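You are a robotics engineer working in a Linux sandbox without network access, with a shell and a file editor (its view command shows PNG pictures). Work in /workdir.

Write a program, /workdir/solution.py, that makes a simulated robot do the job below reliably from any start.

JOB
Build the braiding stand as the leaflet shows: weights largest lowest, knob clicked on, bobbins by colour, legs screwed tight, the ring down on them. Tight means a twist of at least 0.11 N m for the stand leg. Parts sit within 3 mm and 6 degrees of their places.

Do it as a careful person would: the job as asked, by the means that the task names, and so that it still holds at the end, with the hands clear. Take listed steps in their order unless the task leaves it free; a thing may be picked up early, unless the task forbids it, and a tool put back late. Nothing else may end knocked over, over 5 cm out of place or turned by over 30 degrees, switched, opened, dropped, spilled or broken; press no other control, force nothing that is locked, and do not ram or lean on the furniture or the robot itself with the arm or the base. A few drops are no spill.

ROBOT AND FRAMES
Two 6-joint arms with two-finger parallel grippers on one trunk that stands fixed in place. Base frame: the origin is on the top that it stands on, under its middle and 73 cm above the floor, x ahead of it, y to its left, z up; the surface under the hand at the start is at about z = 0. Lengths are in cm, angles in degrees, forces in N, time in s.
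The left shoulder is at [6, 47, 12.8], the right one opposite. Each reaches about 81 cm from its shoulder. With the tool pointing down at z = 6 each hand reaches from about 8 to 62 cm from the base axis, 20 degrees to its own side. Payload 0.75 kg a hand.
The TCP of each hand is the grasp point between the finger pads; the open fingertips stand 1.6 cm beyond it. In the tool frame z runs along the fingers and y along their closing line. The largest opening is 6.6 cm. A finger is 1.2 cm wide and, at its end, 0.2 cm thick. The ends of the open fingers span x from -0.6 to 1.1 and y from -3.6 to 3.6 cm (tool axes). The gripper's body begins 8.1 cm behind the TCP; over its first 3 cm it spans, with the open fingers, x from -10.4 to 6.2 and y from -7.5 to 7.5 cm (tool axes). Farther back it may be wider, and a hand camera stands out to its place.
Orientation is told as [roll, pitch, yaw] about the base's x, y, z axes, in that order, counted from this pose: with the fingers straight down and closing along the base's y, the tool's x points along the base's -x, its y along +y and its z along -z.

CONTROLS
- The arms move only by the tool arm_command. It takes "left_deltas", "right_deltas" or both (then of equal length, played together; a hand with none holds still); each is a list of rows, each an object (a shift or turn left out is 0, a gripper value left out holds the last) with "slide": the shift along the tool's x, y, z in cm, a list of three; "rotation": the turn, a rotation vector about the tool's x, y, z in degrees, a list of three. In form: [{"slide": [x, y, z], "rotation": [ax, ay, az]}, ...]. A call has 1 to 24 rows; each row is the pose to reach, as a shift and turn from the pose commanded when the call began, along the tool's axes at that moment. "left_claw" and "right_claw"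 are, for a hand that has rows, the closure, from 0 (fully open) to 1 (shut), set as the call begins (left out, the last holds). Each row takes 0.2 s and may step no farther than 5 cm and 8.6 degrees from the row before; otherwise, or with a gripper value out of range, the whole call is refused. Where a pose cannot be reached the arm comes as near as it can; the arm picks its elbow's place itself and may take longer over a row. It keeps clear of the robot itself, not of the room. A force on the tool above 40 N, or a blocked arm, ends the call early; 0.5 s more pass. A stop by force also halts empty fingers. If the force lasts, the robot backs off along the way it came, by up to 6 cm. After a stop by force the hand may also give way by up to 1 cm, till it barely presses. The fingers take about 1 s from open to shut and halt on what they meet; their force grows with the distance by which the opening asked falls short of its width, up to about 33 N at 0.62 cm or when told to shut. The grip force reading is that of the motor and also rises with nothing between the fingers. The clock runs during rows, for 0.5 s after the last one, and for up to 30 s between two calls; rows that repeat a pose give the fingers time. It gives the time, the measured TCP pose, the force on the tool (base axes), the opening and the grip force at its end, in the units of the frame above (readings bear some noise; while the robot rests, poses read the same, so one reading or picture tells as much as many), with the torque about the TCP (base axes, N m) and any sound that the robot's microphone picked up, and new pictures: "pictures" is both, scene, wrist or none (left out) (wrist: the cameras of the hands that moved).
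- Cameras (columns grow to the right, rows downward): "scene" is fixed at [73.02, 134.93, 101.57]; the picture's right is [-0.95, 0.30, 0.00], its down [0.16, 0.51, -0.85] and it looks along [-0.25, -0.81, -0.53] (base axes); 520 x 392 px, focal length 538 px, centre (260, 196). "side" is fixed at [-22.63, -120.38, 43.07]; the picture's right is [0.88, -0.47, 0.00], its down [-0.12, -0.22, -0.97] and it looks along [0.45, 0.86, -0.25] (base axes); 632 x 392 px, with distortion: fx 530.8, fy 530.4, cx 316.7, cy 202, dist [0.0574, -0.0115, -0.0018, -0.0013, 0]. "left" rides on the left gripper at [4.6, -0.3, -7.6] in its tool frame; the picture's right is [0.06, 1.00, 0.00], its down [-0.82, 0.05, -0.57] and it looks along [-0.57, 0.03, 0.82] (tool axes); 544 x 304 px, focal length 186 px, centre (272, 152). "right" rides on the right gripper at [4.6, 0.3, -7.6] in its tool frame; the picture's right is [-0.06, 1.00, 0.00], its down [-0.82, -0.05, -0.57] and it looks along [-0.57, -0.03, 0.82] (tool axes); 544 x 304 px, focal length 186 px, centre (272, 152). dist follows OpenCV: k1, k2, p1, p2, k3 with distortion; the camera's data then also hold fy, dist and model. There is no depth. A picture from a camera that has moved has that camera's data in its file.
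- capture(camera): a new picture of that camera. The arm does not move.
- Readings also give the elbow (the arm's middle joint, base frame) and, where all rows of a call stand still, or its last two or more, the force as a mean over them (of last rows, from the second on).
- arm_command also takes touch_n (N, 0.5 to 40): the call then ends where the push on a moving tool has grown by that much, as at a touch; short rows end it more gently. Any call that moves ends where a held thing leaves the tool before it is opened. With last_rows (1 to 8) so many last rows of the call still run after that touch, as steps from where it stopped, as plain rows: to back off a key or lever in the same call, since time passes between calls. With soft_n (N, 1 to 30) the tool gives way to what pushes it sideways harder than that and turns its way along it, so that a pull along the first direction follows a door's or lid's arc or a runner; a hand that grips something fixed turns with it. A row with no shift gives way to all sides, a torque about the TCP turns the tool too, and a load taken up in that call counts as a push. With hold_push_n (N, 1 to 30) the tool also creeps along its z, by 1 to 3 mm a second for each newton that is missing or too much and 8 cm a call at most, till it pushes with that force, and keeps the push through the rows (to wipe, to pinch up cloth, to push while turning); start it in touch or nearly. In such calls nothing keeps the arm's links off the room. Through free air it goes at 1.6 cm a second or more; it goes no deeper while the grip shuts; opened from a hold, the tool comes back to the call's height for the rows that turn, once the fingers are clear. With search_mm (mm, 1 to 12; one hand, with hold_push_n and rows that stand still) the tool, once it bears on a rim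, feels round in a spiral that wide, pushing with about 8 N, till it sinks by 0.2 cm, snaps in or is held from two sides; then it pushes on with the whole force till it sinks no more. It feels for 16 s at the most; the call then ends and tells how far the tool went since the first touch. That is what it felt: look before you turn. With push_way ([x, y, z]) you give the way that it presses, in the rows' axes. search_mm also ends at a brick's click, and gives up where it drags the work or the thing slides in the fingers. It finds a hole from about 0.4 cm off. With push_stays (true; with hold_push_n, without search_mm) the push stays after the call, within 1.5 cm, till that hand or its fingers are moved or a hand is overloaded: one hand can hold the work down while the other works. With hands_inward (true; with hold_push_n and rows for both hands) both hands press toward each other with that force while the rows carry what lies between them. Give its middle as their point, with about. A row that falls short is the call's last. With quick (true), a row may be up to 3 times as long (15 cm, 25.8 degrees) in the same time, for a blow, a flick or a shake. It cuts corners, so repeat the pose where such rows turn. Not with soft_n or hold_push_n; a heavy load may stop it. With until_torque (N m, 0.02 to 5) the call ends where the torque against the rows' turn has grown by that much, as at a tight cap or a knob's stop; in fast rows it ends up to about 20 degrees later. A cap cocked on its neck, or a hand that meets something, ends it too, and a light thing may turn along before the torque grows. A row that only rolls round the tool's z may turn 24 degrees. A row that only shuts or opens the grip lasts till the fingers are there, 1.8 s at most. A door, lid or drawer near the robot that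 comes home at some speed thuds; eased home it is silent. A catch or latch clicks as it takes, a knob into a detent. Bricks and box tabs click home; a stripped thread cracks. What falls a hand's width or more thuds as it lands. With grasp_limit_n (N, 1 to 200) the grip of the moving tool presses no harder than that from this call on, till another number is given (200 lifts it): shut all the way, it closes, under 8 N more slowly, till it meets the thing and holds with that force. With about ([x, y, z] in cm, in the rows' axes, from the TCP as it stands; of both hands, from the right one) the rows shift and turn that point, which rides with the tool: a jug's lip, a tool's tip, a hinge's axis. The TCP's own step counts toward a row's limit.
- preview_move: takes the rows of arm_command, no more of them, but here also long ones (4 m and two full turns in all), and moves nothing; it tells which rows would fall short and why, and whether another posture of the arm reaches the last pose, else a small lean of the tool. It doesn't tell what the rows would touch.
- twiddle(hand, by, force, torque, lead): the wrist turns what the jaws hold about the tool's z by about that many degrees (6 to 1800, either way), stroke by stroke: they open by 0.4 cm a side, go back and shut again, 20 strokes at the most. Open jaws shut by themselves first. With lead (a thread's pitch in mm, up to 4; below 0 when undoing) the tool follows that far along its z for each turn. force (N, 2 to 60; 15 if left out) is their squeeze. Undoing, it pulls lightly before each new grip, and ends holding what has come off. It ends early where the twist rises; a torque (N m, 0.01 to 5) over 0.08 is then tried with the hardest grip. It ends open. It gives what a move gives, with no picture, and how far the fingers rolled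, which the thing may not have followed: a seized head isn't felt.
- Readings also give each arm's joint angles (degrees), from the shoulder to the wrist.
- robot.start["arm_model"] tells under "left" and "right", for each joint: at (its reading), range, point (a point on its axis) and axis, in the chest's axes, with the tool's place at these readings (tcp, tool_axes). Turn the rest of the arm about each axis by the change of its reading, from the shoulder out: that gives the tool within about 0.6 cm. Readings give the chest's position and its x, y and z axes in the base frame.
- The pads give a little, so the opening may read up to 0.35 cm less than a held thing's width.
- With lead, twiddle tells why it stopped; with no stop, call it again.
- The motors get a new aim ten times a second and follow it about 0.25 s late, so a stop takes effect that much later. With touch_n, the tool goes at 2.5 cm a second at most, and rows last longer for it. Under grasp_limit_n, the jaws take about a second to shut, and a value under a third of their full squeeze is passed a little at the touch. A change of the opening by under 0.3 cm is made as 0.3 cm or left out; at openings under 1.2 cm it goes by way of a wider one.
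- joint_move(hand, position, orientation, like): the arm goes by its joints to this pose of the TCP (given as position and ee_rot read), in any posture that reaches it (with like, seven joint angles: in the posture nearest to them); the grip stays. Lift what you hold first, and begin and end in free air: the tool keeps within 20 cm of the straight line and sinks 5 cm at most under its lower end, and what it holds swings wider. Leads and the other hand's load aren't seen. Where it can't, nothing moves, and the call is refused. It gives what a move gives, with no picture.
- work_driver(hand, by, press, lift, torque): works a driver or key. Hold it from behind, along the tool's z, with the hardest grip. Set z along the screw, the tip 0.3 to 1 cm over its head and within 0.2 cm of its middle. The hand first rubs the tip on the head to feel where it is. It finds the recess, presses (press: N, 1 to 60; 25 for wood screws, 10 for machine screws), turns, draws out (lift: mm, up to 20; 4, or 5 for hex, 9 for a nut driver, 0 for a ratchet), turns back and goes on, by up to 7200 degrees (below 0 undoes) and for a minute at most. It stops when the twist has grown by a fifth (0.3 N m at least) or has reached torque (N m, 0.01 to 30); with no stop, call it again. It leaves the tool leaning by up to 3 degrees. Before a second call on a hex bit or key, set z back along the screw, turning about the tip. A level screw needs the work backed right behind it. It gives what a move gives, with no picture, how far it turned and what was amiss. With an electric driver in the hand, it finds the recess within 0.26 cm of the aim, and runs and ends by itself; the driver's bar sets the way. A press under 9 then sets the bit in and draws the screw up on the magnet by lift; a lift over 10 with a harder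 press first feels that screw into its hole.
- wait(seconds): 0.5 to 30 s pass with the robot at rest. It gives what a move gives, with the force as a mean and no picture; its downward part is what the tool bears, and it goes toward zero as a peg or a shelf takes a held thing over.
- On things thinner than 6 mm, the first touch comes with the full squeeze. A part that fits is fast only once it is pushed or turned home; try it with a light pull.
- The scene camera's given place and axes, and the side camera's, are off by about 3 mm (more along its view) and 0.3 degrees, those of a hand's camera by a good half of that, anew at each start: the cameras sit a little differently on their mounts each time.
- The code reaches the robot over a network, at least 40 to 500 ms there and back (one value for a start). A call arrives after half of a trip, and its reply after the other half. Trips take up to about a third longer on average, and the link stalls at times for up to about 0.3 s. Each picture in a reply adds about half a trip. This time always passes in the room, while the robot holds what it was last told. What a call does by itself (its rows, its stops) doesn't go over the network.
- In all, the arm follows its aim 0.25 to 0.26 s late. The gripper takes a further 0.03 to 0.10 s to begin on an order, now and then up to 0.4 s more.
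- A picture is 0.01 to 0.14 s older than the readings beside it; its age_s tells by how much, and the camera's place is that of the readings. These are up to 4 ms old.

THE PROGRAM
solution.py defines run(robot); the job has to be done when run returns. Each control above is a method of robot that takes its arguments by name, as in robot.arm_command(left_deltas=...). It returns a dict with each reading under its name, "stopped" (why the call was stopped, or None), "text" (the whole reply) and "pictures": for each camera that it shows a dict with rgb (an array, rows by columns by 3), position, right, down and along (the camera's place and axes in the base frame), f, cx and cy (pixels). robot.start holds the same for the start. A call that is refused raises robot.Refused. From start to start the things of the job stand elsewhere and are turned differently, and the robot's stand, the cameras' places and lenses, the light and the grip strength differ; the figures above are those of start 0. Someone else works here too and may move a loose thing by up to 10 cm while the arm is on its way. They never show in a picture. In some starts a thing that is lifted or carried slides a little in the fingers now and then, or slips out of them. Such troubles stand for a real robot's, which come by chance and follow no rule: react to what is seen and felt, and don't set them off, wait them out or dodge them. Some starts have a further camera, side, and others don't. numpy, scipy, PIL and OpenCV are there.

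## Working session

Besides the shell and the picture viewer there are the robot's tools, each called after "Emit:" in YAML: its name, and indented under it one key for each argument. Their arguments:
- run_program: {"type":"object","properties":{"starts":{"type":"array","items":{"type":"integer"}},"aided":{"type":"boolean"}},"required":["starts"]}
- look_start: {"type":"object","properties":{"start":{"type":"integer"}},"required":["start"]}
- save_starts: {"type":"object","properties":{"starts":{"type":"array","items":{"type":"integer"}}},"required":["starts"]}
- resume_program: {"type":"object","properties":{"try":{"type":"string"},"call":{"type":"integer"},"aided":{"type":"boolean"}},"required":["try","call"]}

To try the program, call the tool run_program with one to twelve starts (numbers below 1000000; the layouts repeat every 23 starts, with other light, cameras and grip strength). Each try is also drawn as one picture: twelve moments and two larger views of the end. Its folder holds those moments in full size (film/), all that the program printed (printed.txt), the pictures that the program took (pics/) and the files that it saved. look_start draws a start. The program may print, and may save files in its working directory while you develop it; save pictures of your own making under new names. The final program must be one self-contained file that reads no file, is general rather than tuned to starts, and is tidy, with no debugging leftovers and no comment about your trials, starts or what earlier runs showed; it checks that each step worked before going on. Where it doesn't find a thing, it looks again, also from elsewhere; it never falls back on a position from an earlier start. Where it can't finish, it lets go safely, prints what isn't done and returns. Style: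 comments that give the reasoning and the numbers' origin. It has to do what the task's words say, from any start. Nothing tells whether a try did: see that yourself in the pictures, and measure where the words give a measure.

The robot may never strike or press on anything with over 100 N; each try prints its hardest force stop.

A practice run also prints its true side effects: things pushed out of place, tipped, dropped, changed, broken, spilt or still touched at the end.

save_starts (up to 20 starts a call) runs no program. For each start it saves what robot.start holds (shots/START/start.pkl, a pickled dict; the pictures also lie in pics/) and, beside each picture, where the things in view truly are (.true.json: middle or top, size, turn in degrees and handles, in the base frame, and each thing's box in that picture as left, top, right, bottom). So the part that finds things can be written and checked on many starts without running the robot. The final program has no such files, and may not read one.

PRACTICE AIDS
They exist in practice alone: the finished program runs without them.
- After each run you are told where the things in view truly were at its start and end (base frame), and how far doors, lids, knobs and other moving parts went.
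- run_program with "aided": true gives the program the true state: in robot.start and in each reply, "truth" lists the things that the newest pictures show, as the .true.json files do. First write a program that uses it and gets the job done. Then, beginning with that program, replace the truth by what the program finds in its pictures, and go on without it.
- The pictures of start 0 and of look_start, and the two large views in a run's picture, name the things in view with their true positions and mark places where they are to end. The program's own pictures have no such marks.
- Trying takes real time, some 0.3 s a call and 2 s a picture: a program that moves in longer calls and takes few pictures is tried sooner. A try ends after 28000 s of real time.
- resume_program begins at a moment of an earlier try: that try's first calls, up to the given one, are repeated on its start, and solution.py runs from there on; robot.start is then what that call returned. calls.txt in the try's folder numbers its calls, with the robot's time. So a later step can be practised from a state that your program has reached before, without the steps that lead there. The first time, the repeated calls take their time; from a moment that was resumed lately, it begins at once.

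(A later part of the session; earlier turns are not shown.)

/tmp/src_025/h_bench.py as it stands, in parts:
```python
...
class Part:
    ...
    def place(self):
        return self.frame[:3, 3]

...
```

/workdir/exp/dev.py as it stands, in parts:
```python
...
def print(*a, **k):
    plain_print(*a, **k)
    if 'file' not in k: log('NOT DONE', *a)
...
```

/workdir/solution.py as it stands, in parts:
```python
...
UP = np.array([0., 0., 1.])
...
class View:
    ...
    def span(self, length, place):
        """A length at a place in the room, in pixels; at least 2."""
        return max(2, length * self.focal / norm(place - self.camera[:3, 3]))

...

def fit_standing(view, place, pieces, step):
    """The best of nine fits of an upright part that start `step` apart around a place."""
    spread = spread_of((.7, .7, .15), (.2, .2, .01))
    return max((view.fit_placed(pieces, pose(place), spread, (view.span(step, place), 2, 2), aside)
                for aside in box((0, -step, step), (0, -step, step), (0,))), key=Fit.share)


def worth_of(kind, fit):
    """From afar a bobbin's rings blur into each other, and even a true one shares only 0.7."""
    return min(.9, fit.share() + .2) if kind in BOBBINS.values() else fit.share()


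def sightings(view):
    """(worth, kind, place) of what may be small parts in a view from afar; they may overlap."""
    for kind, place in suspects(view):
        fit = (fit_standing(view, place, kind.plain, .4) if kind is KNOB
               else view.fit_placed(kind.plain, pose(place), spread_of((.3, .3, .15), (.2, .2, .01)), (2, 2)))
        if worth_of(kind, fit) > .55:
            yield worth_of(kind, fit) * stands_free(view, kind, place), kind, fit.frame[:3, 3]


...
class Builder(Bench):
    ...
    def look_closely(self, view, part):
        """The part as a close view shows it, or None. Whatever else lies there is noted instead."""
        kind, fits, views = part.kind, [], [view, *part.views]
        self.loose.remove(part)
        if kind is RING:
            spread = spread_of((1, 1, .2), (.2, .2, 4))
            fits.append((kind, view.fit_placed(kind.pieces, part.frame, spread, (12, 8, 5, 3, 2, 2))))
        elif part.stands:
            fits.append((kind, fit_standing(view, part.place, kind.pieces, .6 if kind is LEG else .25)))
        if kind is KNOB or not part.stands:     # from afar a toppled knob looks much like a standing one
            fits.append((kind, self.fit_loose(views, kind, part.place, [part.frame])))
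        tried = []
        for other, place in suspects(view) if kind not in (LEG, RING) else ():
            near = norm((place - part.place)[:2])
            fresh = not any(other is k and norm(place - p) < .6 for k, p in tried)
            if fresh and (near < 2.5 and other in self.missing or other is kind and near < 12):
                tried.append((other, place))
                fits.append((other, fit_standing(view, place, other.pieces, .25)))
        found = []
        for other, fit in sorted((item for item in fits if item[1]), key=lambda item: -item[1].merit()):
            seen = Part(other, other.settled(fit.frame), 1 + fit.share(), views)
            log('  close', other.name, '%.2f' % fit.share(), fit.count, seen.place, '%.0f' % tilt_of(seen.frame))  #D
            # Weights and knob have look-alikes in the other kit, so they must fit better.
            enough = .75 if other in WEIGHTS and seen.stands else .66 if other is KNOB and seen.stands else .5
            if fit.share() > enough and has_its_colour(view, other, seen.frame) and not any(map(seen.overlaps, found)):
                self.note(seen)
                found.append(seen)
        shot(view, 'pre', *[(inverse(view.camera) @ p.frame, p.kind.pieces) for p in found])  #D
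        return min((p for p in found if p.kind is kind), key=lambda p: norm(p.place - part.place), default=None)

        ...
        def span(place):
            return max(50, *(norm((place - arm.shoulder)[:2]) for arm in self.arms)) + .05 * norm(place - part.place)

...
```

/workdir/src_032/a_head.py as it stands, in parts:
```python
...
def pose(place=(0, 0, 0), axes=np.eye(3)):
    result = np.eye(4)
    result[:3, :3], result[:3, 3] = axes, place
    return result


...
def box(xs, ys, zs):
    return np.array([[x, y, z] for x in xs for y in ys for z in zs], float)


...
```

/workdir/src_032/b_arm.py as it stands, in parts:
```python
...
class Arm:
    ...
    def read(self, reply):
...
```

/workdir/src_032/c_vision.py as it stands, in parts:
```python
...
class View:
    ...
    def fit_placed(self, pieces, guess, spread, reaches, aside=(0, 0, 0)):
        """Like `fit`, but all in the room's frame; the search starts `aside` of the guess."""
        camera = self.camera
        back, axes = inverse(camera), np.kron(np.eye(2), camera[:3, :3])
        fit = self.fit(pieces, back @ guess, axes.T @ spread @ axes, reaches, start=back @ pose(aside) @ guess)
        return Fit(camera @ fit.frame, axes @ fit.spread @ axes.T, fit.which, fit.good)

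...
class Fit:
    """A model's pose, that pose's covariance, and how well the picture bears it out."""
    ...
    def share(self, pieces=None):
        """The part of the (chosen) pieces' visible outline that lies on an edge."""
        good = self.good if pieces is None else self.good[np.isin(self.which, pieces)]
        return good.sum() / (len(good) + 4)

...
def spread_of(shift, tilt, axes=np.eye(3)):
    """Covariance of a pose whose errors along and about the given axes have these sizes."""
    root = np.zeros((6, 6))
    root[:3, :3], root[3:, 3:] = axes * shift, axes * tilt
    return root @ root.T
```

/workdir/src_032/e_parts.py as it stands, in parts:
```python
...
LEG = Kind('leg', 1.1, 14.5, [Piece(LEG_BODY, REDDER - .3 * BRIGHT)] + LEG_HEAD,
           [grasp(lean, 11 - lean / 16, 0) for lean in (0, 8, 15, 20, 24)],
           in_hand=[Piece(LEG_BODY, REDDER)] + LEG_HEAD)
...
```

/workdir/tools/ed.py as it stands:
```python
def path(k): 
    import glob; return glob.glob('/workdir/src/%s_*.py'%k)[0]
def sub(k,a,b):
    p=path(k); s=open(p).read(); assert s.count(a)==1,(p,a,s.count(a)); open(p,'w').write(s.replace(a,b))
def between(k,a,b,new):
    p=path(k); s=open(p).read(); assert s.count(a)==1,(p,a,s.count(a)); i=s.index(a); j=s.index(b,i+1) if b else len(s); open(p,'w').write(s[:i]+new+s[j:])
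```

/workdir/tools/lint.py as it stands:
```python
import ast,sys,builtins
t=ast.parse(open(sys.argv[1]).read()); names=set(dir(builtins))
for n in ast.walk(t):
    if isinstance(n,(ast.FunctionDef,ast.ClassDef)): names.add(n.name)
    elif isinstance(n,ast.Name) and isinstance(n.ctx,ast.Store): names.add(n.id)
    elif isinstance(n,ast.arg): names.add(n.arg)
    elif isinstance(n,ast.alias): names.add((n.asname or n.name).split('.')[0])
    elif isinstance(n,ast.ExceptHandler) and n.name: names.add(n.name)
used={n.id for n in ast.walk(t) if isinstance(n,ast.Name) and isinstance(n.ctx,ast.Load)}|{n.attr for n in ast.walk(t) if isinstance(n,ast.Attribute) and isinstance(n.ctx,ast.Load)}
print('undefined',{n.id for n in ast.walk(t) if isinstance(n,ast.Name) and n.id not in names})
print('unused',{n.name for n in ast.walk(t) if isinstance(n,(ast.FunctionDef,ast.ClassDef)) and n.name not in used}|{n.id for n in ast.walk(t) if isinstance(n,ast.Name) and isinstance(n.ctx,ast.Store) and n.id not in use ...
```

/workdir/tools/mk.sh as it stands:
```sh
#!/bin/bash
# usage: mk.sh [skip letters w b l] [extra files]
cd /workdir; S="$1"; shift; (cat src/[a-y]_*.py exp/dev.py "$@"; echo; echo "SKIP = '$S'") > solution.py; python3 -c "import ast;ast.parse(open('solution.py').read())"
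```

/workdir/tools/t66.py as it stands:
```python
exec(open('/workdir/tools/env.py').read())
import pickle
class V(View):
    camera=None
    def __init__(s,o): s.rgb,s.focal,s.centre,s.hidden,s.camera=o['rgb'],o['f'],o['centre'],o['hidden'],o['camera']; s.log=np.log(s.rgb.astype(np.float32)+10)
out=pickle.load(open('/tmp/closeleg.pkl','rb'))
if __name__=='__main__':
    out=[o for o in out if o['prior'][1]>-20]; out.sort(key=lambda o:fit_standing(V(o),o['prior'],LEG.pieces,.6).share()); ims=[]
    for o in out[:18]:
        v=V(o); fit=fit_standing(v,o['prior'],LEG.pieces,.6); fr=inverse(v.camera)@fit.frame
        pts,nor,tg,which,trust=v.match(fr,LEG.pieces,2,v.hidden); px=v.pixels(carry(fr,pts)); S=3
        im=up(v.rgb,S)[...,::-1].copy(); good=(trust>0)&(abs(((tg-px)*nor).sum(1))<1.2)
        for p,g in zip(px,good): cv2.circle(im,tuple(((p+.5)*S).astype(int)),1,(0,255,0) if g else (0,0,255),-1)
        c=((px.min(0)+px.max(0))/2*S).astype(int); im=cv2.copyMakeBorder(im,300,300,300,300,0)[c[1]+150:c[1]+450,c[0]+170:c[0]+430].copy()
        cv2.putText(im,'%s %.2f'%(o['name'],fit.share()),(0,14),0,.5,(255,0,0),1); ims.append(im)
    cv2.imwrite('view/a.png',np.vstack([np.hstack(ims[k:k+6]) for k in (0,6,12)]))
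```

View /workdir/view/a.png

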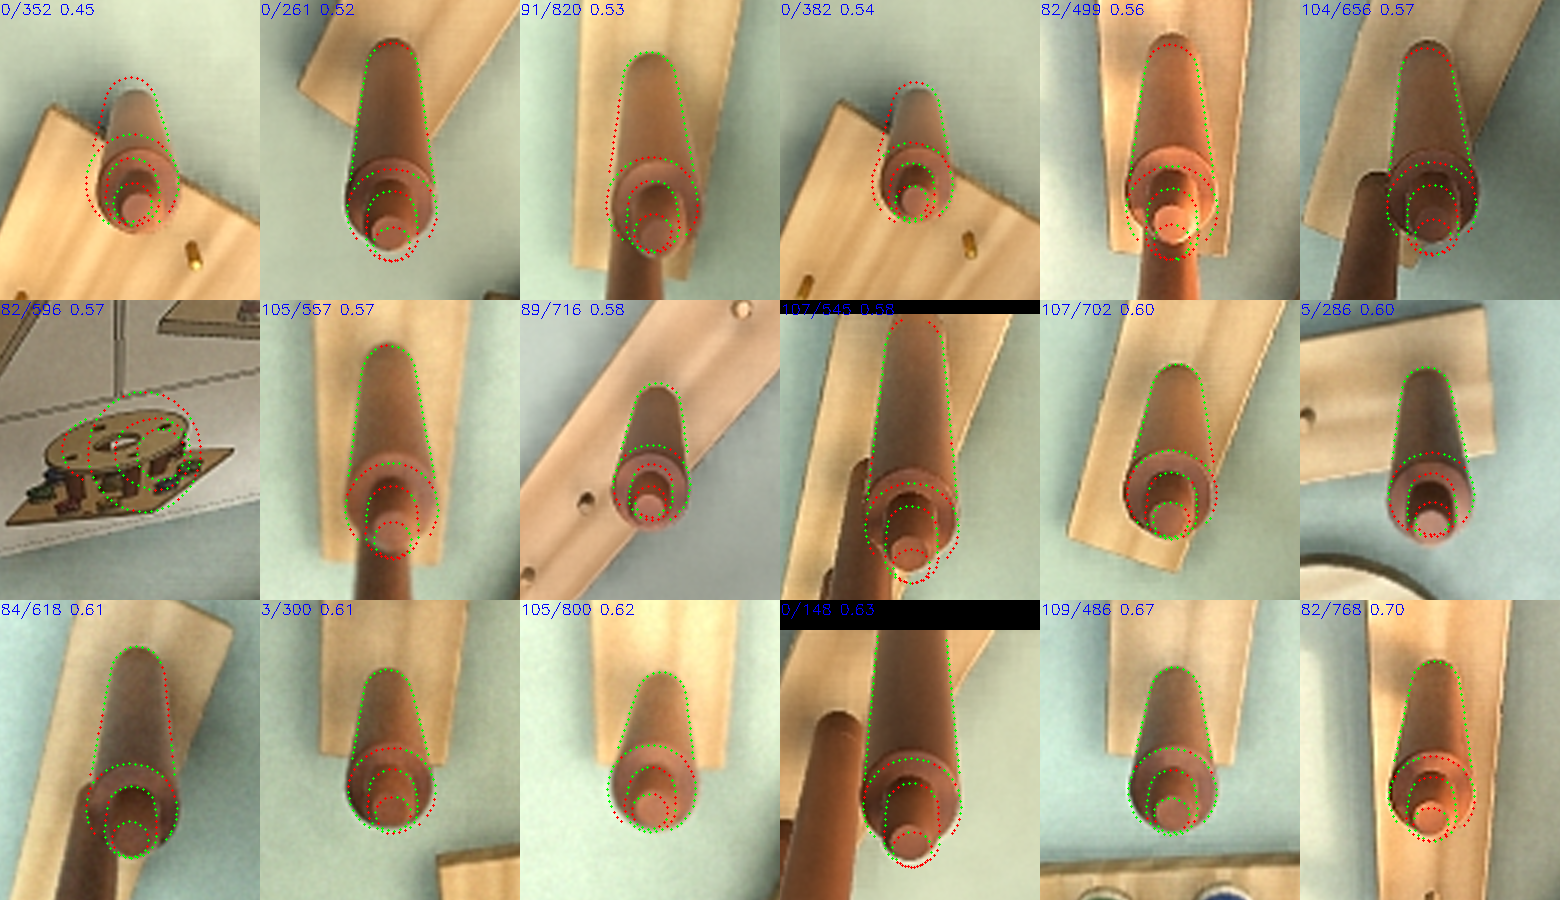

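```bash
cd /workdir && cat > tools/t67.py <<'E'
exec(open('/workdir/tools/t66.py').read().split("\nif __name__")[0])
true=[o for o in out if o['prior'][1]>-20 and o['prior'][0]<45 and not o['name'].startswith('0/3')]; false=[o for o in out if o['prior'][1]<-40]
def f(view,place,step,reaches,tilt,z=.15):
    spread = spread_of((.7, .7, z), (tilt, tilt, .01))
    return max((view.fit_placed(LEG.pieces, pose(place), spread, reaches, aside) for aside in box((0, -step, step), (0, -step, step), (0,))), key=Fit.share)
import multiprocessing as mp
def run(a):
    s=np.array([f(V(o),o['prior'],*a).share() for o in true]); t=max(f(V(o),o['prior'],*a).share() for o in false)
    return a,np.sort(s)[:6],np.median(s).round(2),'false',round(t,2)
if __name__=='__main__':
  with mp.Pool(2) as p:
    for r in p.map(run,[(.6,(5,2,2),.2),(.6,(8,5,3,2,2),.2),(.3,(5,3,2,2),.2),(.6,(8,5,3,2,2),.7),(.4,(8,5,3,2,2),.7),(.3,(5,3,2,2),.7),(.4,(8,5,3,2,2),.7,.3),(.4,(8,5,3,2,2),.4,.6)]): print(*r)
E
python3 tools/t67.py
```

```text
(0.6, (5, 2, 2), 0.2) [0.61 0.64 0.71 0.72 0.73 0.73] 0.88 false 0.33
(0.6, (8, 5, 3, 2, 2), 0.2) [0.75 0.75 0.76 0.76 0.77 0.77] 0.88 false 0.36
(0.3, (5, 3, 2, 2), 0.2) [0.42 0.43 0.75 0.76 0.76 0.76] 0.88 false 0.31
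(0.6, (8, 5, 3, 2, 2), 0.7) [0.74 0.75 0.75 0.76 0.76 0.77] 0.88 false 0.35
(0.4, (8, 5, 3, 2, 2), 0.7) [0.75 0.76 0.77 0.77 0.77 0.79] 0.88 false 0.32
(0.3, (5, 3, 2, 2), 0.7) [0.44 0.6  0.64 0.75 0.76 0.76] 0.88 false 0.34
(0.4, (8, 5, 3, 2, 2), 0.7, 0.3) [0.75 0.76 0.76 0.77 0.77 0.78] 0.88 false 0.32
(0.4, (8, 5, 3, 2, 2), 0.4, 0.6) [0.75 0.76 0.76 0.77 0.77 0.78] 0.88 false 0.32
```

```bash
cd /workdir && cat > /tmp/e.py <<'E'
exec(open('/workdir/tools/ed.py').read())
between('f','def fit_standing(','def worth_of(','''def fit_standing(view, kind, place, step):
    """The best of nine fits of an upright part that start `step` apart around a place."""
    spread = spread_of((.7, .7, .15), (.2, .2, .01))
    reaches = [*np.arange(view.span(step, place + kind.height * UP), 1.9, -2.5), 2, 2]
    return max((view.fit_placed(kind.pieces, pose(place), spread, reaches, aside)
                for aside in box((0, -step, step), (0, -step, step), (0,))), key=Fit.share)


''')
sub('f','fit_standing(view, place, kind.plain, .4)','fit_standing(view, kind, place, .4)')
sub('i','fit_standing(view, part.place, kind.pieces, .6 if kind is LEG else .25)','fit_standing(view, kind, part.place, .45 if kind is LEG else .25)')
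sub('i','fit_standing(view, place, other.pieces, .25)','fit_standing(view, other, place, .25)')
E
python3 /tmp/e.py; cat > /tmp/t.py <<'E'
exec(open('/workdir/tools/t66.py').read().split("\nif __name__")[0])
true=[o for o in out if o['prior'][1]>-20 and o['prior'][0]<45 and not o['name'].startswith('0/3')]
print(np.sort([fit_standing(V(o),LEG,o['prior'],.45).share() for o in true])[:8])
E
python3 /tmp/t.py; grep -n fit_standing src/*.py; tools/mk.sh ''; python3 tools/lint.py solution.py | head
```

```text
[0.75 0.76 0.76 0.76 0.77 0.77 0.8  0.81]
src/f_find.py:132:def fit_standing(view, kind, place, step):
src/f_find.py:148:        fit = (fit_standing(view, kind, place, .4) if kind is KNOB
src/i_build.py:16:            fits.append((kind, fit_standing(view, kind, part.place, .45 if kind is LEG else .25)))
src/i_build.py:25:                fits.append((other, fit_standing(view, other, place, .25)))
undefined set()
unused {'__getattr__', '_'}
```

Emit:
run_program:
  starts: [112,113,114,115,116,117,118,119,120,121,122,123]

```text
start 112: the program ran to its end; ended at 1465 s after 834 calls; force stops 0; side effects: none; picture: runs/034_start112/film.png
truly, at the start (base frame, cm): braiding stand base middle [33.4, -2.1, 4.1], turned -93.0 degrees; largest counterweight middle [45.3, -25.5, 0.6], turned -155.0 degrees; large counterweight middle [40.6, -43.9, 0.6], turned 169.0 degrees; small counterweight middle [59.7, -38.5, 0.6], turned 4.0 degrees; smallest counterweight middle [26.4, -36.7, 0.6], turned 99.0 degrees; braiding bobbin middle [41.1, -18.2, 1.8], turned -75.0 degrees; braiding bobbin middle [20.3, -45.0, 1.8], turned 109.0 degrees; braiding bobbin middle [17.1, -10.0, 1.8], turned -91.0 degrees; braiding bobbin middle [30.5,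 -26.4, 1.8], turned 122.0 degrees; braiding bobbin middle [37.0, -37.7, 1.8], turned -19.0 degrees; braiding bobbin middle [13.8, -23.9, 1.8], turned 178.0 degrees; braiding bobbin middle [5.5, -28.1, 1.8], turned -29.0 degrees; braiding bobbin middle [35.1, -18.9, 1.8], turned -14.0 degrees; top ring middle [37.0, 25.7, 0.8], turned -41.0 degrees; weight knob middle [43.4, -38.1, 1.1], turned -87.0 degrees; stand leg middle [11.1, 32.4, 8.7], turned -69.0 degrees
truly, at the end (base frame, cm): braiding stand base middle [33.2, -2.6, 4.1], turned -93.0 degrees; largest counterweight middle [33.2, -2.7, 2.8], turned -51.0 degrees; large counterweight middle [33.2, -2.6, 4.0], turned -90.0 degrees; small counterweight middle [33.2, -2.6, 5.2], turned -88.0 degrees; smallest counterweight middle [33.2, -2.6, 6.4], turned 128.0 degrees; braiding bobbin middle [42.2, -6.3, 4.0], turned -56.0 degrees; braiding bobbin middle [24.2, 1.0, 4.0], turned -120.0 degrees; braiding bobbin middle [42.5, 0.0, 4.0], turned -115.0 degrees; braiding bobbin middle [23.8, -5.2, 4.0], turned 165.0 degrees; braiding bobbin middle [29.6, -11.6, 4.0], turned -9.0 degrees; braiding bobbin middle [36.8, 6.3, 4.0], turned 160.0 degrees; braiding bobbin middle [35.8, -12.0, 4.0], turned -72.0 degrees; braiding bobbin middle [30.6, 6.7, 4.0], turned -12.0 degrees; top ring middle [33.2, -2.7, 16.0], turned -3.0 degrees; weight knob middle [33.2, -2.6, 8.2], turned -44.0 degrees; stand leg middle [29.0, -6.4, 9.5], turned -40.0 degrees

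start 113: the program ran to its end; ended at 1594 s after 868 calls; force stops 0; side effects: none; picture: runs/034_start113/film.png
truly, at the start (base frame, cm): braiding stand base middle [24.4, -1.3, 4.1], turned 7.0 degrees; largest counterweight middle [28.1, -45.6, 0.6], turned 88.0 degrees; large counterweight middle [39.4, -46.4, 0.6], turned 158.0 degrees; small counterweight middle [54.0, -39.8, 0.6], turned -139.0 degrees; smallest counterweight middle [46.5, -12.5, 0.6], turned -87.0 degrees; braiding bobbin middle [35.6, -18.6, 1.8], turned -173.0 degrees; braiding bobbin middle [24.8, -37.6, 1.8], turned 20.0 degrees; braiding bobbin middle [14.5, -19.1, 1.8], turned 32.0 degrees; braiding bobbin middle [45.4, -21.2, 1.8], turned -89.0 degrees; braiding bobbin middle [36.2, -31.5, 1.8], turned -109.0 degrees; braiding bobbin middle [29.1, -26.9, 1.8], turned 106.0 degrees; braiding bobbin middle [7.4, -29.7, 1.8], turned 23.0 degrees; braiding bobbin middle [28.4, -20.4, 1.8], turned -94.0 degrees; top ring middle [37.6, 29.5, 0.8], turned -55.0 degrees; weight knob middle [48.2, -34.4, 1.1], turned -102.0 degrees; stand leg middle [7.7, 30.7, 8.7], turned -51.0 degrees
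truly, at the end (base frame, cm): braiding stand base middle [24.3, -2.1, 4.1], turned 8.0 degrees; largest counterweight middle [24.2, -2.1, 2.8], turned 155.0 degrees; large counterweight middle [24.3, -2.0, 4.0], turned -118.0 degrees; small counterweight middle [24.2, -2.1, 5.2], turned -70.0 degrees; smallest counterweight middle [24.3, -2.1, 6.4], turned -65.0 degrees; braiding bobbin middle [26.2, 7.5, 4.0], turned -165.0 degrees; braiding bobbin middle [22.4, -11.6, 4.0], turned 24.0 degrees; braiding bobbin middle [28.5, -10.8, 4.0], turned 10.0 degrees; braiding bobbin middle [20.0, 6.6, 4.0], turned -46.0 degrees; braiding bobbin middle [33.8, -3.9, 4.0], turned -72.0 degrees; braiding bobbin middle [14.8, -0.3, 4.0], turned 135.0 degrees; braiding bobbin middle [15.6, -6.4, 4.0], turned 15.0 degrees; braiding bobbin middle [32.9, 2.2, 4.0], turned -97.0 degrees; top ring middle [24.3, -2.1, 16.0], turned -82.0 degrees; weight knob middle [24.3, -2.1, 8.2], turned -49.0 degrees; stand leg middle [28.8, -5.5, 9.5], turned -38.0 degrees

start 114: the program ran to its end; ended at 1587 s after 836 calls; force stops 0; side effects: none; picture: runs/034_start114/film.png
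truly, at the start (base frame, cm): braiding stand base middle [34.0, -1.0, 4.1], turned -90.0 degrees; largest counterweight middle [42.9, -37.3, 0.6], turned 45.0 degrees; large counterweight middle [5.4, -15.7, 0.6], turned 160.0 degrees; small counterweight middle [12.9, -19.7, 0.6], turned 38.0 degrees; smallest counterweight middle [11.5, -4.6, 0.6], turned -26.0 degrees; braiding bobbin middle [30.9, -26.2, 1.8], turned -97.0 degrees; braiding bobbin middle [16.5, -32.8, 1.8], turned -64.0 degrees; braiding bobbin middle [18.0, -5.0, 1.8], turned -59.0 degrees; braiding bobbin middle [32.4, -31.5, 1.8], turned -175.0 degrees; braiding bobbin middle [28.4, -39.9, 1.8], turned -57.0 degrees; braiding bobbin middle [28.5, -19.4, 1.8], turned -73.0 degrees; braiding bobbin middle [22.9, -27.5, 1.8], turned -98.0 degrees; braiding bobbin middle [42.6, -17.3, 1.8], turned 115.0 degrees; top ring middle [46.9, 26.6, 0.8], turned -50.0 degrees; weight knob middle [40.6, -23.8, 1.1], turned 56.0 degrees; stand leg middle [16.9, 32.2, 8.7], turned -80.0 degrees
truly, at the end (base frame, cm): braiding stand base middle [33.5, -1.3, 4.1], turned -90.0 degrees; largest counterweight middle [33.4, -1.3, 2.8], turned 120.0 degrees; small counterweight middle [33.4, -1.3, 5.2], turned 24.0 degrees; smallest counterweight middle [33.4, -1.3, 6.4], turned 18.0 degrees; braiding bobbin middle [24.2, 1.7, 4.0], turned -97.0 degrees; braiding bobbin middle [42.6, -4.4, 4.0], turned -6.0 degrees; braiding bobbin middle [42.7, 1.9, 4.0], turned -32.0 degrees; braiding bobbin middle [24.2, -4.4, 4.0], turned 171.0 degrees; braiding bobbin middle [30.4, -10.5, 4.0], turned -38.0 degrees; braiding bobbin middle [36.5, 7.9, 4.0], turned -65.0 degrees; braiding bobbin middle [30.3, 7.9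, 4.0], turned -87.0 degrees; braiding bobbin middle [36.5, -10.5, 4.0], turned 114.0 degrees; top ring middle [33.5, -1.4, 16.0], turned 0.0 degrees; weight knob middle [33.5, -1.3, 8.2], turned 71.0 degrees; stand leg middle [37.5, -5.3, 9.5], turned -102.0 degrees; stand leg middle [29.5, -5.3, 9.5], turned -91.0 degrees

start 115: the program ran to its end; ended at 1450 s after 800 calls; force stops 0; side effects: none; picture: runs/034_start115/film.png
truly, at the start (base frame, cm): braiding stand base middle [36.2, -2.0, 4.1], turned -83.0 degrees; largest counterweight middle [44.3, -38.5, 0.6], turned -36.0 degrees; large counterweight middle [53.6, -28.7, 0.6], turned -22.0 degrees; small counterweight middle [25.0, -34.1, 0.6], turned -127.0 degrees; smallest counterweight middle [31.5, -47.4, 0.6], turned 113.0 degrees; braiding bobbin middle [42.1, -19.8, 1.8], turned -119.0 degrees; braiding bobbin middle [23.2, -46.2, 1.8], turned -7.0 degrees; braiding bobbin middle [11.7, -11.2, 1.8], turned 109.0 degrees; braiding bobbin middle [35.5, -34.9, 1.8], turned -150.0 degrees; braiding bobbin middle [25.9, -40.5, 1.8], turned 104.0 degrees; braiding bobbin middle [13.2, -22.5, 1.8], turned -109.0 degrees; braiding bobbin middle [23.3, -25.1, 1.8], turned 32.0 degrees; braiding bobbin middle [34.1, -19.7, 1.8], turned -63.0 degrees; top ring middle [39.9, 26.7, 0.8], turned -68.0 degrees; weight knob middle [47.3, -27.9, 1.1], turned -88.0 degrees; stand leg middle [19.1, 31.9, 8.7], turned -105.0 degrees
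truly, at the end (base frame, cm): braiding stand base middle [35.9, -2.5, 4.1], turned -85.0 degrees; largest counterweight middle [35.8, -2.6, 2.8], turned 45.0 degrees; large counterweight middle [35.9, -2.5, 4.0], turned -51.0 degrees; smallest counterweight middle [35.8, -2.6, 6.4], turned 162.0 degrees; braiding bobbin middle [45.2, -4.8, 4.0], turned -91.0 degrees; braiding bobbin middle [26.4, -0.2, 4.0], turned 87.0 degrees; braiding bobbin middle [44.7, 1.4, 4.0], turned 147.0 degrees; braiding bobbin middle [26.9, -6.4, 4.0], turned -131.0 degrees; braiding bobbin middle [33.6, -12.0, 4.0], turned 109.0 degrees; braiding bobbin middle [38.1, 6.9, 4.0], turned -174.0 degrees; braiding bobbin middle [39.7, -11.4, 4.0], turned 27.0 degrees; braiding bobbin middle [31.9, 6.4, 4.0], turned -47.0 degrees; top ring middle [35.9, -2.5, 16.0], turned -86.0 degrees; weight knob middle [35.9, -2.5, 8.2], turned -12.0 degrees; stand leg middle [40.2, -6.2, 9.5], turned -86.0 degrees; stand leg middle [32.2, -6.8, 9.5], turned -160.0 degrees

start 116: the program ran to its end; ended at 1737 s after 842 calls; force stops 0; side effects: none; picture: runs/034_start116/film.png
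truly, at the start (base frame, cm): braiding stand base middle [32.8, -0.6, 4.1], turned -93.0 degrees; largest counterweight middle [44.3, -42.6, 0.6], turned -160.0 degrees; large counterweight middle [13.1, -27.7, 0.6], turned 27.0 degrees; small counterweight middle [38.5, -19.0, 0.6], turned 79.0 degrees; smallest counterweight middle [47.3, -31.1, 0.6], turned 140.0 degrees; braiding bobbin middle [41.9, -26.9, 1.8], turned -81.0 degrees; braiding bobbin middle [25.3, -43.6, 1.8], turned 114.0 degrees; braiding bobbin middle [25.7, -18.6, 1.8], turned -17.0 degrees; braiding bobbin middle [34.3, -31.7, 1.8], turned -115.0 degrees; braiding bobbin middle [32.3, -38.0, 1.8], turned 38.0 degrees; braiding bobbin middle [16.1, -21.1, 1.8], turned -99.0 degrees; braiding bobbin middle [27.2, -26.5, 1.8], turned -75.0 degrees; braiding bobbin middle [31.8, -20.1, 1.8], turned 72.0 degrees; top ring middle [37.0, 28.4, 0.8], turned -105.0 degrees; weight knob middle [59.1, -32.8, 1.1], turned 48.0 degrees; stand leg middle [20.6, 35.6, 8.7], turned -100.0 degrees
truly, at the end (base frame, cm): braiding stand base middle [32.6, -1.1, 4.1], turned -93.0 degrees; largest counterweight middle [32.6, -1.2, 2.8], turned -87.0 degrees; large counterweight middle [32.6, -1.1, 4.0], turned 27.0 degrees; small counterweight middle [32.6, -1.1, 5.2], turned 106.0 degrees; smallest counterweight middle [32.6, -1.1, 6.4], turned -146.0 degrees; braiding bobbin middle [41.6, -4.8, 4.0], turned -54.0 degrees; braiding bobbin middle [23.6, 2.5, 4.0], turned 124.0 degrees; braiding bobbin middle [23.3, -3.7, 4.0], turned 49.0 degrees; braiding bobbin middle [42.0, 1.5, 4.0], turned -114.0 degrees; braiding bobbin middle [29.0, -10.1, 4.0], turned 50.0 degrees; braiding bobbin middle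 [36.2, 7.9, 4.0], turned -103.0 degrees; braiding bobbin middle [30.1, 8.3, 4.0], turned -41.0 degrees; braiding bobbin middle [35.1, -10.5, 4.0], turned 79.0 degrees; top ring middle [32.7, -1.1, 16.0], turned -93.0 degrees; weight knob middle [32.6, -1.1, 8.2], turned -45.0 degrees; stand leg middle [36.4, -5.4, 9.5], turned -143.0 degrees

start 117: the program ran to its end; ended at 1643 s after 813 calls; force stops 0; side effects: none; picture: runs/034_start117/film.png
truly, at the start (base frame, cm): braiding stand base middle [35.1, -2.4, 4.1], turned 92.0 degrees; largest counterweight middle [5.1, -30.7, 0.6], turned -91.0 degrees; large counterweight middle [51.9, -34.9, 0.6], turned 3.0 degrees; small counterweight middle [15.4, -25.4, 0.6], turned 128.0 degrees; smallest counterweight middle [12.2, -13.6, 0.6], turned -14.0 degrees; braiding bobbin middle [30.5, -25.5, 1.8], turned -58.0 degrees; braiding bobbin middle [25.4, -43.0, 1.8], turned 108.0 degrees; braiding bobbin middle [18.7, -17.0, 1.8], turned -61.0 degrees; braiding bobbin middle [42.1, -33.0, 1.8], turned -110.0 degrees; braiding bobbin middle [36.7, -41.9, 1.8], turned -129.0 degrees; braiding bobbin middle [36.5, -31.7, 1.8], turned 5.0 degrees; braiding bobbin middle [24.3, -35.0, 1.8], turned -55.0 degrees; braiding bobbin middle [31.2, -18.8, 1.8], turned -81.0 degrees; top ring middle [39.7, 24.7, 0.8], turned -92.0 degrees; weight knob middle [43.4, -27.7, 1.1], turned -95.0 degrees; stand leg middle [23.4, 30.7, 8.7], turned -115.0 degrees
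truly, at the end (base frame, cm): braiding stand base middle [34.7, -2.5, 4.1], turned 91.0 degrees; largest counterweight middle [34.7, -2.6, 2.8], turned -89.0 degrees; large counterweight middle [34.7, -2.6, 4.0], turned 63.0 degrees; small counterweight middle [34.7, -2.5, 5.2], turned 132.0 degrees; smallest counterweight middle [34.7, -2.6, 6.4], turned -14.0 degrees; braiding bobbin middle [44.0, -5.5, 4.0], turned -52.0 degrees; braiding bobbin middle [25.4, 0.4, 4.0], turned 129.0 degrees; braiding bobbin middle [25.6, -5.8, 4.0], turned -35.0 degrees; braiding bobbin middle [43.9, 0.7, 4.0], turned -50.0 degrees; braiding bobbin middle [31.7, -11.8, 4.0], turned -127.0 degrees; braiding bobbin middle [37.7, 6.7, 4.0], turned 38.0 degrees; braiding bobbin middle [31.5, 6.6, 4.0], turned -21.0 degrees; braiding bobbin middle [37.9, -11.7, 4.0], turned -111.0 degrees; top ring middle [34.7, -2.6, 16.0], turned -179.0 degrees; weight knob middle [34.7, -2.5, 8.2], turned -48.0 degrees; stand leg middle [38.8, -6.5, 9.5], turned -130.0 degrees

start 118: the program ran to its end; ended at 1467 s after 846 calls; force stops 0; side effects: none; picture: runs/034_start118/film.png
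truly, at the start (base frame, cm): braiding stand base middle [30.7, -0.1, 4.1], turned -92.0 degrees; largest counterweight middle [53.1, -26.5, 0.6], turned 79.0 degrees; large counterweight middle [40.8, -18.6, 0.6], turned -25.0 degrees; small counterweight middle [24.0, -47.4, 0.6], turned -61.0 degrees; smallest counterweight middle [54.5, -44.7, 0.6], turned -135.0 degrees; braiding bobbin middle [28.6, -24.5, 1.8], turned 42.0 degrees; braiding bobbin middle [11.2, -28.7, 1.8], turned 137.0 degrees; braiding bobbin middle [12.3, -17.8, 1.8], turned 100.0 degrees; braiding bobbin middle [29.7, -33.2, 1.8], turned -112.0 degrees; braiding bobbin middle [36.7, -44.1, 1.8], turned -70.0 degrees; braiding bobbin middle [20.9, -17.0, 1.8], turned 34.0 degrees; braiding bobbin middle [19.8, -24.1, 1.8], turned 137.0 degrees; braiding bobbin middle [31.1, -16.6, 1.8], turned 35.0 degrees; top ring middle [40.8, 25.9, 0.8], turned -70.0 degrees; weight knob middle [34.9, -30.2, 1.1], turned -19.0 degrees; stand leg middle [24.1, 34.9, 8.7], turned -109.0 degrees
truly, at the end (base frame, cm): braiding stand base middle [30.1, -1.1, 4.1], turned -93.0 degrees; largest counterweight middle [30.1, -1.1, 2.8], turned 74.0 degrees; large counterweight middle [30.1, -1.1, 4.0], turned 1.0 degrees; small counterweight middle [30.1, -1.1, 5.2], turned 111.0 degrees; smallest counterweight middle [30.1, -1.1, 6.4], turned -78.0 degrees; braiding bobbin middle [39.1, -4.7, 4.0], turned 53.0 degrees; braiding bobbin middle [21.1, 2.5, 4.0], turned 123.0 degrees; braiding bobbin middle [39.4, 1.5, 4.0], turned 79.0 degrees; braiding bobbin middle [20.8, -3.7, 4.0], turned -73.0 degrees; braiding bobbin middle [26.5, -10.1, 4.0], turned -41.0 degrees; braiding bobbin middle [33.6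, 7.9, 4.0], turned 92.0 degrees; braiding bobbin middle [32.7, -10.4, 4.0], turned 125.0 degrees; braiding bobbin middle [27.5, 8.2, 4.0], turned 59.0 degrees; top ring middle [30.2, -1.2, 16.0], turned 177.0 degrees; weight knob middle [30.1, -1.1, 8.2], turned 8.0 degrees; stand leg middle [33.9, -5.3, 9.5], turned -110.0 degrees

start 119: the program ran to its end; ended at 1632 s after 846 calls; force stops 0; side effects: none; picture: runs/034_start119/film.png
truly, at the start (base frame, cm): braiding stand base middle [32.5, 4.8, 4.1], turned -92.0 degrees; largest counterweight middle [49.0, -22.3, 0.6], turned -76.0 degrees; large counterweight middle [37.7, -22.1, 0.6], turned -8.0 degrees; small counterweight middle [33.9, -28.8, 0.6], turned -128.0 degrees; smallest counterweight middle [20.5, -27.6, 0.6], turned -175.0 degrees; braiding bobbin middle [34.0, -15.8, 1.8], turned -63.0 degrees; braiding bobbin middle [12.2, -26.2, 1.8], turned 0.0 degrees; braiding bobbin middle [16.5, -10.4, 1.8], turned -153.0 degrees; braiding bobbin middle [29.0, -21.4, 1.8], turned -89.0 degrees; braiding bobbin middle [38.8, -38.2, 1.8], turned 120.0 degrees; braiding bobbin middle [13.9, -19.2, 1.8], turned -71.0 degrees; braiding bobbin middle [29.3, -39.7, 1.8], turned -56.0 degrees; braiding bobbin middle [22.7, -16.8, 1.8], turned -81.0 degrees; top ring middle [31.7, 28.5, 0.8], turned -89.0 degrees; weight knob middle [56.1, -20.9, 1.1], turned -65.0 degrees; stand leg middle [11.3, 28.2, 8.7], turned -79.0 degrees
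truly, at the end (base frame, cm): braiding stand base middle [32.4, 4.6, 4.1], turned -93.0 degrees; largest counterweight middle [32.5, 4.6, 2.8], turned -79.0 degrees; large counterweight middle [32.5, 4.6, 4.0], turned -9.0 degrees; small counterweight middle [32.4, 4.6, 5.2], turned -101.0 degrees; smallest counterweight middle [32.4, 4.6, 6.4], turned 167.0 degrees; braiding bobbin middle [23.3, 8.0, 4.0], turned -25.0 degrees; braiding bobbin middle [41.5, 1.1, 4.0], turned -10.0 degrees; braiding bobbin middle [41.8, 7.3, 4.0], turned -114.0 degrees; braiding bobbin middle [23.1, 1.9, 4.0], turned -83.0 degrees; braiding bobbin middle [28.9, -4.5, 4.0], turned 141.0 degrees; braiding bobbin middle [35.9, 13.6, 4.0], turned 19.0 degrees; braiding bobbin middle [35.1, -4.8, 4.0], turned -9.0 degrees; braiding bobbin middle [29.7, 13.9, 4.0], turned -93.0 degrees; top ring middle [32.5, 4.5, 16.0], turned -93.0 degrees; weight knob middle [32.4, 4.6, 8.2], turned -37.0 degrees; stand leg middle [36.2, 0.4, 9.5], turned -83.0 degrees

start 120: the program ran to its end; ended at 1606 s after 880 calls; force stops 0; side effects: none; picture: runs/034_start120/film.png
truly, at the start (base frame, cm): braiding stand base middle [20.4, 8.6, 4.1], turned -3.0 degrees; largest counterweight middle [8.8, -16.9, 0.6], turned -161.0 degrees; large counterweight middle [40.7, 6.6, 0.6], turned -98.0 degrees; small counterweight middle [11.1, -30.9, 0.6], turned -91.0 degrees; smallest counterweight middle [62.9, -17.0, 0.6], turned 141.0 degrees; braiding bobbin middle [39.4, -7.4, 1.8], turned -91.0 degrees; braiding bobbin middle [34.2, -25.9, 1.8], turned 74.0 degrees; braiding bobbin middle [26.1, -11.6, 1.8], turned -111.0 degrees; braiding bobbin middle [46.7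, -17.1, 1.8], turned -78.0 degrees; braiding bobbin middle [41.5, -25.0, 1.8], turned 179.0 degrees; braiding bobbin middle [19.3, -9.9, 1.8], turned -149.0 degrees; braiding bobbin middle [32.0, -15.3, 1.8], turned 160.0 degrees; braiding bobbin middle [33.1, -7.6, 1.8], turned -98.0 degrees; top ring middle [36.0, 32.9, 0.8], turned -82.0 degrees; weight knob middle [41.9, -16.8, 1.1], turned -86.0 degrees; stand leg middle [21.2, 41.8, 8.7], turned -94.0 degrees
truly, at the end (base frame, cm): braiding stand base middle [20.5, 8.7, 4.1], turned -1.0 degrees; largest counterweight middle [20.5, 8.7, 2.8], turned -162.0 degrees; large counterweight middle [20.4, 8.7, 4.0], turned -127.0 degrees; smallest counterweight middle [20.4, 8.7, 6.4], turned 126.0 degrees; braiding bobbin middle [23.7, 17.9, 4.0], turned 171.0 degrees; braiding bobbin middle [17.2, -0.4, 4.0], turned 74.0 degrees; braiding bobbin middle [17.5, 17.9, 4.0], turned -69.0 degrees; braiding bobbin middle [23.3, -0.6, 4.0], turned -64.0 degrees; braiding bobbin middle [29.5, 5.4, 4.0], turned -129.0 degrees; braiding bobbin middle [11.3, 12.0, 4.0], turned -144.0 degrees; braiding bobbin middle [11.2, 5.7, 4.0], turned -141.0 degrees; braiding bobbin middle [29.7, 11.7, 4.0], turned -98.0 degrees; top ring middle [20.5, 8.6, 16.0], turned -91.0 degrees; weight knob middle [20.5, 8.7, 8.2], turned -11.0 degrees; stand leg middle [16.5, 12.7, 9.5], turned -170.0 degrees; stand leg middle [24.5, 12.6, 9.5], turned -93.0 degrees

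start 121: the program ran to its end; ended at 1543 s after 843 calls; force stops 0; side effects: none; picture: runs/034_start121/film.png
truly, at the start (base frame, cm): braiding stand base middle [34.0, -1.0, 4.1], turned -90.0 degrees; largest counterweight middle [40.3, -45.5, 0.6], turned 36.0 degrees; large counterweight middle [39.6, -20.9, 0.6], turned -101.0 degrees; small counterweight middle [8.1, -7.7, 0.6], turned -25.0 degrees; smallest counterweight middle [40.1, -28.5, 0.6], turned 21.0 degrees; braiding bobbin middle [28.4, -26.4, 1.8], turned 11.0 degrees; braiding bobbin middle [15.0, -31.9, 1.8], turned 100.0 degrees; braiding bobbin middle [15.7, -8.5, 1.8], turned 86.0 degrees; braiding bobbin middle [38.7, -38.3, 1.8], turned 98.0 degrees; braiding bobbin middle [24.7, -42.5, 1.8], turned 60.0 degrees; braiding bobbin middle [19.7, -17.6, 1.8], turned 4.0 degrees; braiding bobbin middle [22.3, -30.0, 1.8], turned 67.0 degrees; braiding bobbin middle [26.4, -17.6, 1.8], turned 149.0 degrees; top ring middle [40.5, 24.4, 0.8], turned -75.0 degrees; weight knob middle [52.3, -33.6, 1.1], turned 116.0 degrees; stand leg middle [20.7, 37.6, 8.7], turned -74.0 degrees
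truly, at the end (base frame, cm): braiding stand base middle [33.5, -0.9, 4.1], turned -89.0 degrees; largest counterweight middle [33.5, -0.8, 2.8], turned 48.0 degrees; large counterweight middle [33.5, -0.8, 4.0], turned -69.0 degrees; small counterweight middle [33.5, -0.9, 5.2], turned 35.0 degrees; smallest counterweight middle [33.4, -0.9, 6.4], turned 50.0 degrees; braiding bobbin middle [42.7, -3.8, 4.0], turned 39.0 degrees; braiding bobbin middle [24.2, 2.0, 4.0], turned 100.0 degrees; braiding bobbin middle [42.6, 2.4, 4.0], turned 114.0 degrees; braiding bobbin middle [24.4, -4.2, 4.0], turned 143.0 degrees; braiding bobbin middle [30.6, -10.2, 4.0], turned 53.0 degrees; braiding bobbin middle [36.4, 8.4, 4.0], turned 75.0 degrees; braiding bobbin middle [30.2, 8.2, 4.0], turned 82.0 degrees; braiding bobbin middle [36.7, -10.0, 4.0], turned 159.0 degrees; top ring middle [33.5, -0.9, 16.0], turned -179.0 degrees; weight knob middle [33.5, -0.9, 8.2], turned 165.0 degrees; stand leg middle [37.6, -4.8, 9.5], turned -104.0 degrees

start 122: the program ran to its end; ended at 1538 s after 873 calls; force stops 0; side effects: none; picture: runs/034_start122/film.png
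truly, at the start (base frame, cm): braiding stand base middle [27.4, -1.3, 4.1], turned -94.0 degrees; largest counterweight middle [40.1, -42.1, 0.6], turned 117.0 degrees; large counterweight middle [17.5, -19.1, 0.6], turned 176.0 degrees; small counterweight middle [44.3, -19.3, 0.6], turned 150.0 degrees; smallest counterweight middle [56.3, -27.2, 0.6], turned -14.0 degrees; braiding bobbin middle [43.0, -26.4, 1.8], turned -74.0 degrees; braiding bobbin middle [26.6, -33.9, 1.8], turned -12.0 degrees; braiding bobbin middle [25.8, -18.7, 1.8], turned 94.0 degrees; braiding bobbin middle [35.1, -25.0, 1.8], turned -83.0 degrees; braiding bobbin middle [42.2, -32.5, 1.8], turned -64.0 degrees; braiding bobbin middle [11.2, -24.9, 1.8], turned 20.0 degrees; braiding bobbin middle [17.8, -30.4, 1.8], turned 29.0 degrees; braiding bobbin middle [33.7, -18.1, 1.8], turned -87.0 degrees; top ring middle [40.2, 26.5, 0.8], turned -89.0 degrees; weight knob middle [50.9, -35.9, 1.1], turned -98.0 degrees; stand leg middle [23.6, 32.6, 8.7], turned -119.0 degrees
truly, at the end (base frame, cm): braiding stand base middle [27.0, -2.2, 4.1], turned -92.0 degrees; largest counterweight middle [27.0, -2.2, 2.8], turned -170.0 degrees; large counterweight middle [27.0, -2.2, 4.0], turned -154.0 degrees; small counterweight middle [27.0, -2.2, 5.2], turned 179.0 degrees; braiding bobbin middle [18.0, 1.2, 4.0], turned -46.0 degrees; braiding bobbin middle [36.0, -5.6, 4.0], turned 17.0 degrees; braiding bobbin middle [36.2, 0.6, 4.0], turned 81.0 degrees; braiding bobbin middle [17.7, -5.0, 4.0], turned -85.0 degrees; braiding bobbin middle [30.4, 6.8, 4.0], turned -6.0 degrees; braiding bobbin middle [23.6, -11.3, 4.0], turned -29.0 degrees; braiding bobbin middle [24.2,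 7.1, 4.0], turned 51.0 degrees; braiding bobbin middle [29.7, -11.5, 4.0], turned -100.0 degrees; top ring middle [27.0, -2.3, 16.0], turned -92.0 degrees; weight knob middle [27.0, -2.2, 8.2], turned -40.0 degrees; stand leg middle [30.9, -6.4, 9.5], turned -89.0 degrees; stand leg middle [22.9, -6.1, 9.5], turned -76.0 degrees

start 123: the program ran to its end; ended at 1420 s after 824 calls; force stops 0; side effects: none; picture: runs/034_start123/film.png
truly, at the start (base frame, cm): braiding stand base middle [25.3, -1.6, 4.1], turned -6.0 degrees; largest counterweight middle [49.5, -26.5, 0.6], turned -89.0 degrees; large counterweight middle [18.9, -33.8, 0.6], turned -27.0 degrees; small counterweight middle [39.5, -30.5, 0.6], turned -82.0 degrees; smallest counterweight middle [40.9, -16.6, 0.6], turned -179.0 degrees; braiding bobbin middle [31.5, -24.7, 1.8], turned -97.0 degrees; braiding bobbin middle [28.0, -37.9, 1.8], turned 49.0 degrees; braiding bobbin middle [25.7, -18.5, 1.8], turned -84.0 degrees; braiding bobbin middle [41.8, -23.7, 1.8], turned -8.0 degrees; braiding bobbin middle [42.9, -43.3, 1.8], turned 28.0 degrees; braiding bobbin middle [15.2, -19.8, 1.8], turned 79.0 degrees; braiding bobbin middle [29.5, -30.7, 1.8], turned -98.0 degrees; braiding bobbin middle [34.4, -18.7, 1.8], turned -98.0 degrees; top ring middle [41.8, 22.9, 0.8], turned -175.0 degrees; weight knob middle [56.9, -29.8, 1.1], turned 84.0 degrees; stand leg middle [27.4, 32.4, 8.7], turned -125.0 degrees
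truly, at the end (base frame, cm): braiding stand base middle [24.8, -1.9, 4.1], turned -4.0 degrees; largest counterweight middle [24.8, -1.9, 2.8], turned -79.0 degrees; large counterweight middle [24.8, -1.9, 4.0], turned 28.0 degrees; small counterweight middle [24.9, -1.9, 5.2], turned -57.0 degrees; smallest counterweight middle [24.8, -1.9, 6.4], turned -124.0 degrees; braiding bobbin middle [21.1, -10.9, 4.0], turned -118.0 degrees; braiding bobbin middle [28.6, 7.1, 4.0], turned 107.0 degrees; braiding bobbin middle [22.4, 7.5, 4.0], turned -86.0 degrees; braiding bobbin middle [27.3, -11.3, 4.0], turned -87.0 degrees; braiding bobbin middle [33.8, -5.6, 4.0], turned 80.0 degrees; braiding bobbin middle [15.8, 1.8, 4.0], turned 88.0 degrees; braiding bobbin middle [34.2, 0.5, 4.0], turned -75.0 degrees; braiding bobbin middle [15.4, -4.3, 4.0], turned -101.0 degrees; top ring middle [24.9, -1.9, 16.0], turned 176.0 degrees; weight knob middle [24.8, -1.9, 8.2], turned -146.0 degrees; stand leg middle [28.6, -6.2, 9.5], turned -109.0 degrees
```

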